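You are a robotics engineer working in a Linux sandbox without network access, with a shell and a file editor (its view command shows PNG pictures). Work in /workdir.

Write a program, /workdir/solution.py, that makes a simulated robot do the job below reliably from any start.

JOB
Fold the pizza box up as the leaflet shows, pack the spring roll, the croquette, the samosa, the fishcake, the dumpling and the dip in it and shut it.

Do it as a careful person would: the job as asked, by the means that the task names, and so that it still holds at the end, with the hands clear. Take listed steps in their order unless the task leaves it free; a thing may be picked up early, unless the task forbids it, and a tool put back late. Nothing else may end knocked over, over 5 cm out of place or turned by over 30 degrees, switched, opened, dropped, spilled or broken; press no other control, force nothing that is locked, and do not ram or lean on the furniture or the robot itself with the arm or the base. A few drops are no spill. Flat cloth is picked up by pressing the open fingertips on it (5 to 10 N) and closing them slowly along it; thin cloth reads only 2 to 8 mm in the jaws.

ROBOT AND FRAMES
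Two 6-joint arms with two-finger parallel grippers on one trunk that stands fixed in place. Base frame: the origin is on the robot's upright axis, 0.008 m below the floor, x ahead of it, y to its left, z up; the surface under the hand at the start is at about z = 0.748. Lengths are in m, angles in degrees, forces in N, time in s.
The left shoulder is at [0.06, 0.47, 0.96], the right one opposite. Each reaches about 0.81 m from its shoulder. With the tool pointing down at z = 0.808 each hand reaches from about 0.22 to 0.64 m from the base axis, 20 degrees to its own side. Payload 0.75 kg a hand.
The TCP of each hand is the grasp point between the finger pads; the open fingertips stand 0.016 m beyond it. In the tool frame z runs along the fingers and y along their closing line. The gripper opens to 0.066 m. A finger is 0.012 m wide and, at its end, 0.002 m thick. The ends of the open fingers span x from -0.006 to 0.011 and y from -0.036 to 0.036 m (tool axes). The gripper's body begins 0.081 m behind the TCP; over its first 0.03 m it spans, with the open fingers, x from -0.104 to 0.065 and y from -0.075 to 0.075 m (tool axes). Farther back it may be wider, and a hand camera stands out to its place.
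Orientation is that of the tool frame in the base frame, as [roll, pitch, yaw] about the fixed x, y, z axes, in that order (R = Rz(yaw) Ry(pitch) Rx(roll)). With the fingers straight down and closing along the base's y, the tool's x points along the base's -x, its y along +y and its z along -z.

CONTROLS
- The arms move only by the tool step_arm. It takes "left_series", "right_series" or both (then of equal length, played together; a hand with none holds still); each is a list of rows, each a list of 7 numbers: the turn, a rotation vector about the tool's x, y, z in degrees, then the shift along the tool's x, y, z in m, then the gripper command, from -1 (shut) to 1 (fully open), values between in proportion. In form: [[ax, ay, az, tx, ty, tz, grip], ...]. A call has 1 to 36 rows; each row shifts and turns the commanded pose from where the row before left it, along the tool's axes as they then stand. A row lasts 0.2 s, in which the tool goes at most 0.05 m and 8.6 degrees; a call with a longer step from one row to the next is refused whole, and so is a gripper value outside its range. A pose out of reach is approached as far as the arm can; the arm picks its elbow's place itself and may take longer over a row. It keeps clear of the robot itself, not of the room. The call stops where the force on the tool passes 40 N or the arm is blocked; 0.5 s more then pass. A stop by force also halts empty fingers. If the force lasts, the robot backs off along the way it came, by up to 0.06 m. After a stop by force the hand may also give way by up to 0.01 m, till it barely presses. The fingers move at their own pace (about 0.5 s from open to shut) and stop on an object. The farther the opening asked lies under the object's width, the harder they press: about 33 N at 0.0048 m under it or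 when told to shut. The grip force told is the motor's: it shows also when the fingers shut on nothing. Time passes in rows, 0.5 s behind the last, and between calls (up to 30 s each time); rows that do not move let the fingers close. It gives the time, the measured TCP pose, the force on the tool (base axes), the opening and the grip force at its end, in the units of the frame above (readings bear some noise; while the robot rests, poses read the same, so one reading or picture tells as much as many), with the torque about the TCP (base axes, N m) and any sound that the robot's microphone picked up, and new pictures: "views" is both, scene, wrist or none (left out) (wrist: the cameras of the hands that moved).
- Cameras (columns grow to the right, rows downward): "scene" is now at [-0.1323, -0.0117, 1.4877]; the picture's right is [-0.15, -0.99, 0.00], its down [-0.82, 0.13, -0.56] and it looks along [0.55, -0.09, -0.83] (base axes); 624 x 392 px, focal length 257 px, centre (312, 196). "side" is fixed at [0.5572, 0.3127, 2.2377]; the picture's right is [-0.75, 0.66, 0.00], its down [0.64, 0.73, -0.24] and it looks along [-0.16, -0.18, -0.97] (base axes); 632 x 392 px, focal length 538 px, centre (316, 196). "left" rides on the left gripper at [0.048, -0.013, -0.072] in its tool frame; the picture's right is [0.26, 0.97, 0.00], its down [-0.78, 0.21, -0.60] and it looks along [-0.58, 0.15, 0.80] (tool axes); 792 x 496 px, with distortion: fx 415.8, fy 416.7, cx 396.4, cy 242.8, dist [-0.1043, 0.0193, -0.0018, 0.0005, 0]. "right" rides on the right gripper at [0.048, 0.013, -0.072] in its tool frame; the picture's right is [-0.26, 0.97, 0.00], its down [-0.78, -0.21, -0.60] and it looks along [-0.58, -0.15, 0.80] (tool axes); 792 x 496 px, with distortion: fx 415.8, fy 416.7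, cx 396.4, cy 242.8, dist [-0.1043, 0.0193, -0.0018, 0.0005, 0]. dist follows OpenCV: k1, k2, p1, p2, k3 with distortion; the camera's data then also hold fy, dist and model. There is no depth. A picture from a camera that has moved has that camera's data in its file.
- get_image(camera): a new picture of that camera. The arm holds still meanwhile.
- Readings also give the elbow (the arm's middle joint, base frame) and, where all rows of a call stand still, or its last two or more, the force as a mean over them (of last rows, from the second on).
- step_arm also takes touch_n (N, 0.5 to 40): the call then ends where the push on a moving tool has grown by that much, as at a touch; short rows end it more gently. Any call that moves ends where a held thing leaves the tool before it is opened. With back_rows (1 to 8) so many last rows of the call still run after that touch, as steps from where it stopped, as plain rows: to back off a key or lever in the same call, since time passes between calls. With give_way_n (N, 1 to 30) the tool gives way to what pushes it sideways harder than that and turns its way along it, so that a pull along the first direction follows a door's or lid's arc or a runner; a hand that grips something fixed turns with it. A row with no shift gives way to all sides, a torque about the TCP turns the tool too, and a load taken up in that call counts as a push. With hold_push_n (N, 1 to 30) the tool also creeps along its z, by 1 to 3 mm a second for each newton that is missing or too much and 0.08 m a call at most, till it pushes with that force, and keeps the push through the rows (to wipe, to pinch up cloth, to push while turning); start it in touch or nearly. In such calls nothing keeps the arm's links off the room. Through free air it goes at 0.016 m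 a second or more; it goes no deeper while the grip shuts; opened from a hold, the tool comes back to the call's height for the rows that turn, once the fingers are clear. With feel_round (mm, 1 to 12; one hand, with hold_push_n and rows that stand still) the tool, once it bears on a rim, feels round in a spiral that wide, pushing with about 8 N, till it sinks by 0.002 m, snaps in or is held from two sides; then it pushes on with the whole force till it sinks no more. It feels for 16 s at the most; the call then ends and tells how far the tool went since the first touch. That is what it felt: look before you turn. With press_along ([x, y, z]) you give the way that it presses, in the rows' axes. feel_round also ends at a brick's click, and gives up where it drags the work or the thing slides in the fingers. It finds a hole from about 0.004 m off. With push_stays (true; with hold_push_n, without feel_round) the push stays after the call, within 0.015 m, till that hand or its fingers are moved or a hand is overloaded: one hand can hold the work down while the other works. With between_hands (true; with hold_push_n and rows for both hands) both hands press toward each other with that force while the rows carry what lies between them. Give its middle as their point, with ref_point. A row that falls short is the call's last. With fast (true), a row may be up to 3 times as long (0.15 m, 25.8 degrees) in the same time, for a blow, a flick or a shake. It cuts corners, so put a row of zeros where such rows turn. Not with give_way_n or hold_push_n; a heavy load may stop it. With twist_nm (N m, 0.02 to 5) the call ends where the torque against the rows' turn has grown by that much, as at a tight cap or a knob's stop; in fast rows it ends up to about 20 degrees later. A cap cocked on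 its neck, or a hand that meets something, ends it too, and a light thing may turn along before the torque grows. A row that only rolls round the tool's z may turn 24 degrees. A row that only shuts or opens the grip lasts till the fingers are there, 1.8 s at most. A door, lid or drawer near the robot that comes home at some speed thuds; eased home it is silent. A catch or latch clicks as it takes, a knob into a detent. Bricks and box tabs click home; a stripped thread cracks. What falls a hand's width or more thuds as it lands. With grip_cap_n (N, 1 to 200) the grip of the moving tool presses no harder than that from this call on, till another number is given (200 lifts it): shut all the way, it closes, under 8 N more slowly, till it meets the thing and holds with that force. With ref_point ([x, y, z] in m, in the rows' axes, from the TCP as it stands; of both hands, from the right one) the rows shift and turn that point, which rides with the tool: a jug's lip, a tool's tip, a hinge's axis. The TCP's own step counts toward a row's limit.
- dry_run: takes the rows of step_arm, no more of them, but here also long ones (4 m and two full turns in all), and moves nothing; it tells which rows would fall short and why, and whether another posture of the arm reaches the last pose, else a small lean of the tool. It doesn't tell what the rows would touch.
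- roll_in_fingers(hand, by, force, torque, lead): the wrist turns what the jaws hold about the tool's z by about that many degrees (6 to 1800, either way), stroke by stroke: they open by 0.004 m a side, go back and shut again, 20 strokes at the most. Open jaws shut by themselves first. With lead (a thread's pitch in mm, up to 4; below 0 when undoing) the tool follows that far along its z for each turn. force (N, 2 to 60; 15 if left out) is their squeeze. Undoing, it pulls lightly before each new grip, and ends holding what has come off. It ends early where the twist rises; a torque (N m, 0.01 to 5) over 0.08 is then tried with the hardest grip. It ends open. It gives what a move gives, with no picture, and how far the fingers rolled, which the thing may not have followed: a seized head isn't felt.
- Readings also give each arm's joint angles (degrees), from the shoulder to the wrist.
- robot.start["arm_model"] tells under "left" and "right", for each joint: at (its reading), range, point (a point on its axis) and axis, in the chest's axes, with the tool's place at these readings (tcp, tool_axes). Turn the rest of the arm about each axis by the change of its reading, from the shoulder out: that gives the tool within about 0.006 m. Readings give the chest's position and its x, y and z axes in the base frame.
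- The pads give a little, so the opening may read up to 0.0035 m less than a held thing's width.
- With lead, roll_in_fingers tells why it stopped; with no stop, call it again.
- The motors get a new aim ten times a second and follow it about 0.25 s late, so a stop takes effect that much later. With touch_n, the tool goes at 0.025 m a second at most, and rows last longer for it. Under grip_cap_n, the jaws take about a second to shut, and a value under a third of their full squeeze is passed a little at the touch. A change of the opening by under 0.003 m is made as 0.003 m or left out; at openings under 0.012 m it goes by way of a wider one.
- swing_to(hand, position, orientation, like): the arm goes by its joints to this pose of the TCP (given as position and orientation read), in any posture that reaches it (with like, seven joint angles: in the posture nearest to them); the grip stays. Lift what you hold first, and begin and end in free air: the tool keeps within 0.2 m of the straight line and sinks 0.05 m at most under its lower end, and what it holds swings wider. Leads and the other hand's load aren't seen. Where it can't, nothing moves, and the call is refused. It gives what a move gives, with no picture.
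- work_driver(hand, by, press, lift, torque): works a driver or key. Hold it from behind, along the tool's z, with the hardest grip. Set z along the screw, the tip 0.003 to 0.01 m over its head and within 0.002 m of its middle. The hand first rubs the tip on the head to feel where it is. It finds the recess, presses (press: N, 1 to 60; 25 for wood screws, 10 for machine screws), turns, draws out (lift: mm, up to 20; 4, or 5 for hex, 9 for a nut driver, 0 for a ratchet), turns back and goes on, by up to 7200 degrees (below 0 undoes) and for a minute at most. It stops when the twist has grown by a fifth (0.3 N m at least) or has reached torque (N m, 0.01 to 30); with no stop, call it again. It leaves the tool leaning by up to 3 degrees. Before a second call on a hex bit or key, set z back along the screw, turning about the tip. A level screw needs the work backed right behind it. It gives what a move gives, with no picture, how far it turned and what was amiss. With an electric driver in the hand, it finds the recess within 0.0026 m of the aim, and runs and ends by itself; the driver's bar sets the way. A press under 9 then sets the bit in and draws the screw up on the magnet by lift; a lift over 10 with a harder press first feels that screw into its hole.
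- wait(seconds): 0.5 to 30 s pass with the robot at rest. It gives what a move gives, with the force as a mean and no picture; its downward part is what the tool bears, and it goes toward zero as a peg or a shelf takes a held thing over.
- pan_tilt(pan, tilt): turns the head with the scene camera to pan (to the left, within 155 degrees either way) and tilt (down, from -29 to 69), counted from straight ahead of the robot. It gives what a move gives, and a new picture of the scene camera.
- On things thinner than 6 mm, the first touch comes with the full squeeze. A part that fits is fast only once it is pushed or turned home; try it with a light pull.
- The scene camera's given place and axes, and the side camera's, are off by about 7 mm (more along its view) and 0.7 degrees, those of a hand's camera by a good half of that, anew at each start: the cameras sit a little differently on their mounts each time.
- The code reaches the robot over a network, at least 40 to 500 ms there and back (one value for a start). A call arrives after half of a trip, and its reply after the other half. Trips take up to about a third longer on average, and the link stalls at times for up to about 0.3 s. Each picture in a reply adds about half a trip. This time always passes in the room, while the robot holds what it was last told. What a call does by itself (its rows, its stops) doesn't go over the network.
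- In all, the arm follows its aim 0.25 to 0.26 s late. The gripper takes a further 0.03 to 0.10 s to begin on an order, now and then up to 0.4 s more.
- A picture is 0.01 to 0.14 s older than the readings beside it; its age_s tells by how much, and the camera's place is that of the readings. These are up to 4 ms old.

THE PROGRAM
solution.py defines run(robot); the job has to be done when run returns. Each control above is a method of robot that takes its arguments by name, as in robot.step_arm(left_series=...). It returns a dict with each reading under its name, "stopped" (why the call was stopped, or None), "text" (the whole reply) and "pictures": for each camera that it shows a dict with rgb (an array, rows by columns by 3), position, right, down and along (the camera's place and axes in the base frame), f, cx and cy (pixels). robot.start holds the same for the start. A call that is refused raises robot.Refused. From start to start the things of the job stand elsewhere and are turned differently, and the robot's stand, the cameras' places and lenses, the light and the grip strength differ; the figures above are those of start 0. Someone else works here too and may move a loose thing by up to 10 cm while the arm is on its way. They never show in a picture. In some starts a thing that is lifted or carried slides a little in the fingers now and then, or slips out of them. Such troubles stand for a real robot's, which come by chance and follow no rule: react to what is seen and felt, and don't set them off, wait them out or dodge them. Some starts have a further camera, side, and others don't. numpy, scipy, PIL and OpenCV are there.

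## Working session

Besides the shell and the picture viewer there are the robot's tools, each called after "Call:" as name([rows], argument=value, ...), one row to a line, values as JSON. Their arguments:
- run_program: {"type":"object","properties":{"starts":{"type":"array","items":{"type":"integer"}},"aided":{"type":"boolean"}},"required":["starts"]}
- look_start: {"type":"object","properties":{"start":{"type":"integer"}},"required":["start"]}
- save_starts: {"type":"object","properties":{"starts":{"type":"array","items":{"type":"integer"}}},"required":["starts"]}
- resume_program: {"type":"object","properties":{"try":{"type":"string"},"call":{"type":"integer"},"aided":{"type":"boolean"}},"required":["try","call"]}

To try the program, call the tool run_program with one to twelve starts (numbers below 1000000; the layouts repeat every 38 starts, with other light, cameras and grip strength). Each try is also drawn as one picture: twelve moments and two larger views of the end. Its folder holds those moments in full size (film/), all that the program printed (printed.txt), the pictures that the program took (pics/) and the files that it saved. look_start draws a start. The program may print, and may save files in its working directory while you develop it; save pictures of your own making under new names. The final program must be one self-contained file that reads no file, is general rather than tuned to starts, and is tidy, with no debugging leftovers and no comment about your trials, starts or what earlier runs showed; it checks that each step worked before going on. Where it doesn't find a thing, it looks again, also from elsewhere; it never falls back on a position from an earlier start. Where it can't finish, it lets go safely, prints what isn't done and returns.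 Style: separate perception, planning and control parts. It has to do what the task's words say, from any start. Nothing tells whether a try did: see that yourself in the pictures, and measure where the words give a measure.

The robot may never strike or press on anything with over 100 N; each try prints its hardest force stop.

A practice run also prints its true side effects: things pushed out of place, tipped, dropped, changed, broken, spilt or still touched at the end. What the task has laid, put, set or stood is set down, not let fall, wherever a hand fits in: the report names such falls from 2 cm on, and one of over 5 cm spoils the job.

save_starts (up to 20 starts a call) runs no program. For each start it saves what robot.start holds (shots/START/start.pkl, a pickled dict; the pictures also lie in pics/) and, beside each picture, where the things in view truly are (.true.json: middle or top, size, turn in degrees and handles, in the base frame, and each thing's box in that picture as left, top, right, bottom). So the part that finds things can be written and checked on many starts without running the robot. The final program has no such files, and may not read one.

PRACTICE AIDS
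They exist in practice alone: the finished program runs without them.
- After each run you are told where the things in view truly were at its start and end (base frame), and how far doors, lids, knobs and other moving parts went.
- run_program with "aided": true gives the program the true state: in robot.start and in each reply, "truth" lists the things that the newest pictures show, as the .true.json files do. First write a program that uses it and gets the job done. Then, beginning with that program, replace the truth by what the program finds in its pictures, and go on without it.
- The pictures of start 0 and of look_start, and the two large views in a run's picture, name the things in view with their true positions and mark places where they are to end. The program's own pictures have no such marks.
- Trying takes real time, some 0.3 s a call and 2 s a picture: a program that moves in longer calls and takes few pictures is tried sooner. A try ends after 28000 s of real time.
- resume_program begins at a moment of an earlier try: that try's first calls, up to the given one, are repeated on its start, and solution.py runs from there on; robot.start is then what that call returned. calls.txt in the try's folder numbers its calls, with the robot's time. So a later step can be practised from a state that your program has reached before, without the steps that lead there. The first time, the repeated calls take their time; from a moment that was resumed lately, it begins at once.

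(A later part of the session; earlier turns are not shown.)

View /tmp/m.png

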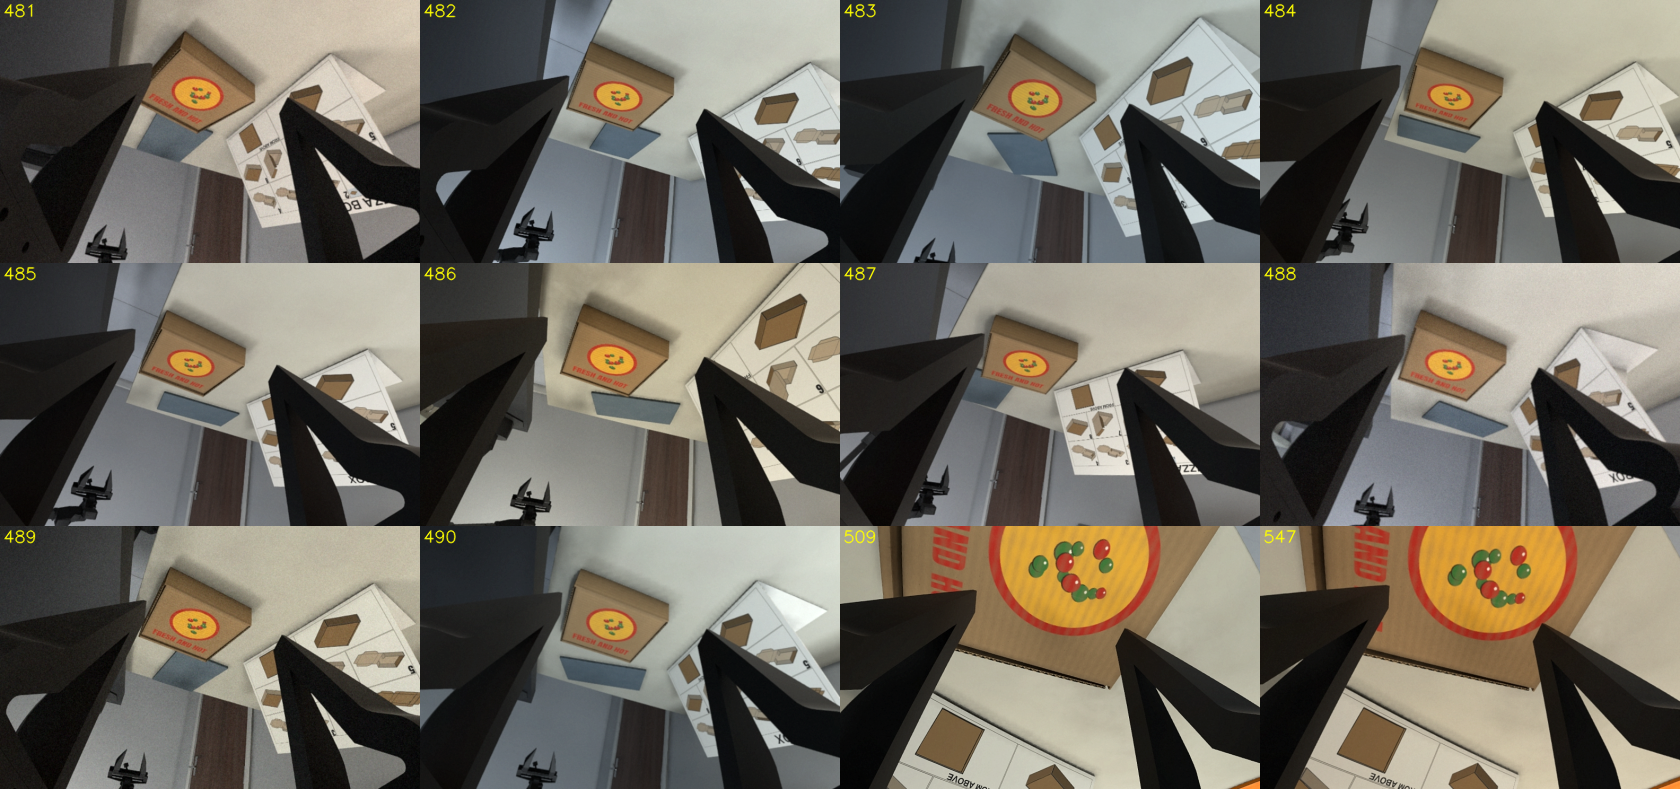

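View /tmp/n.png

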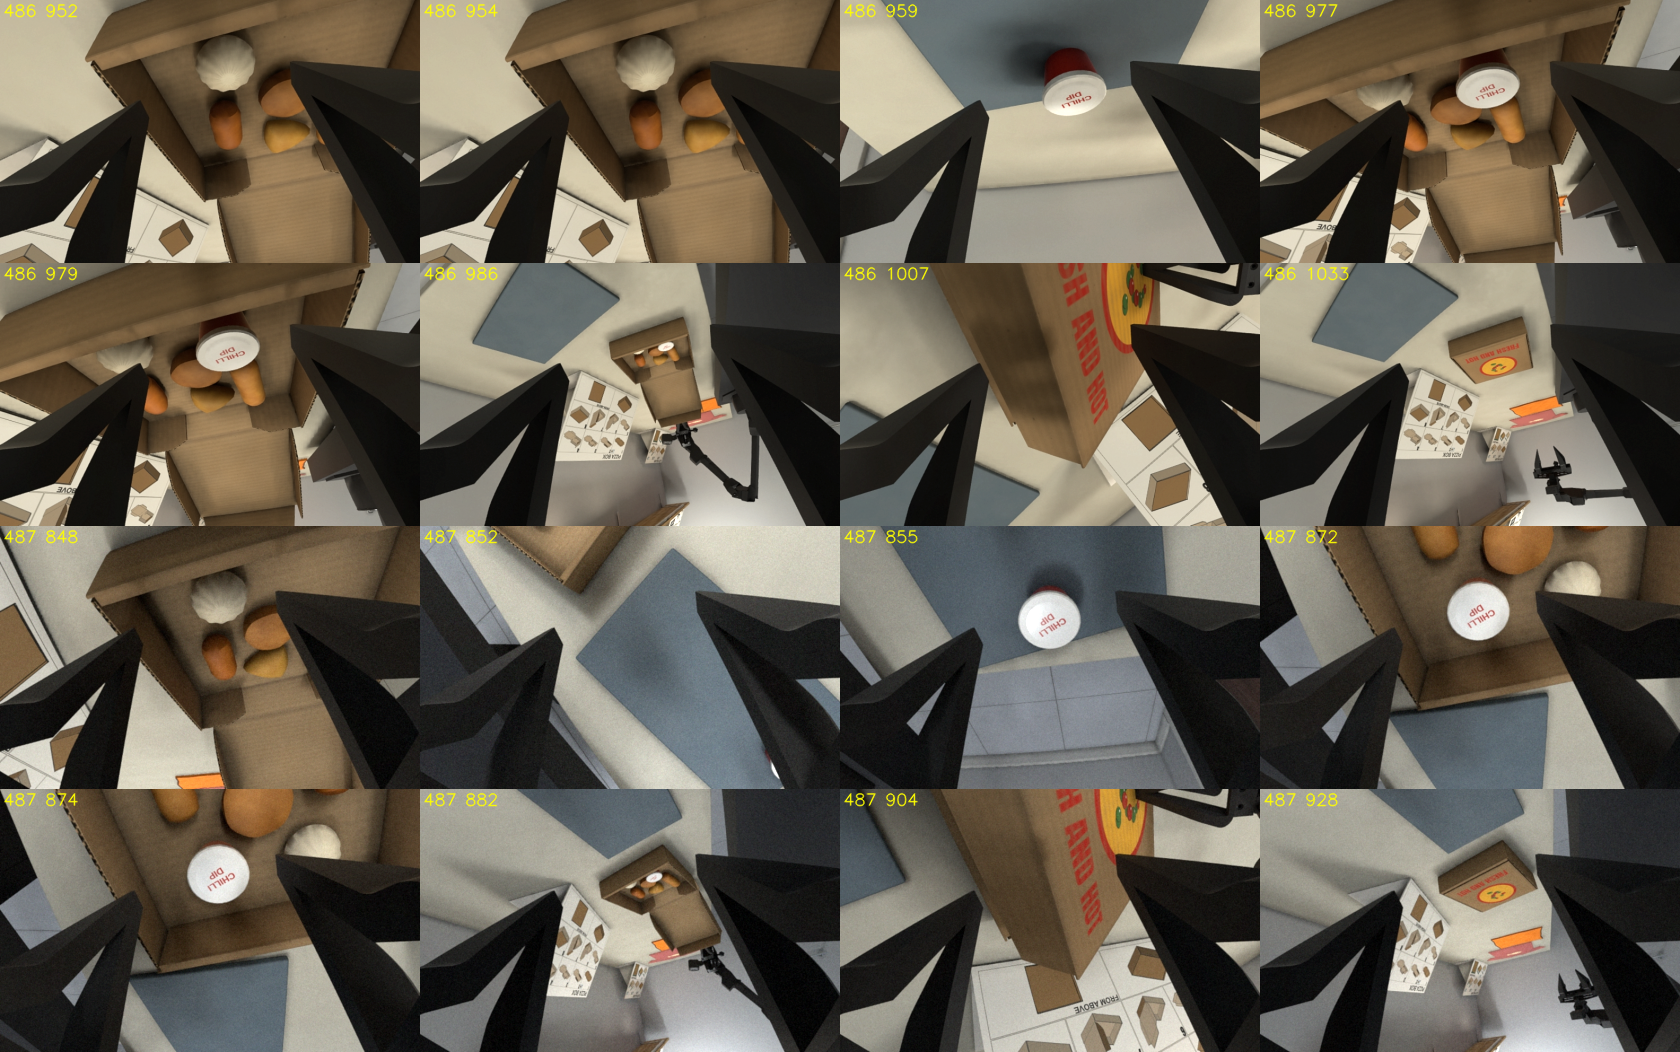

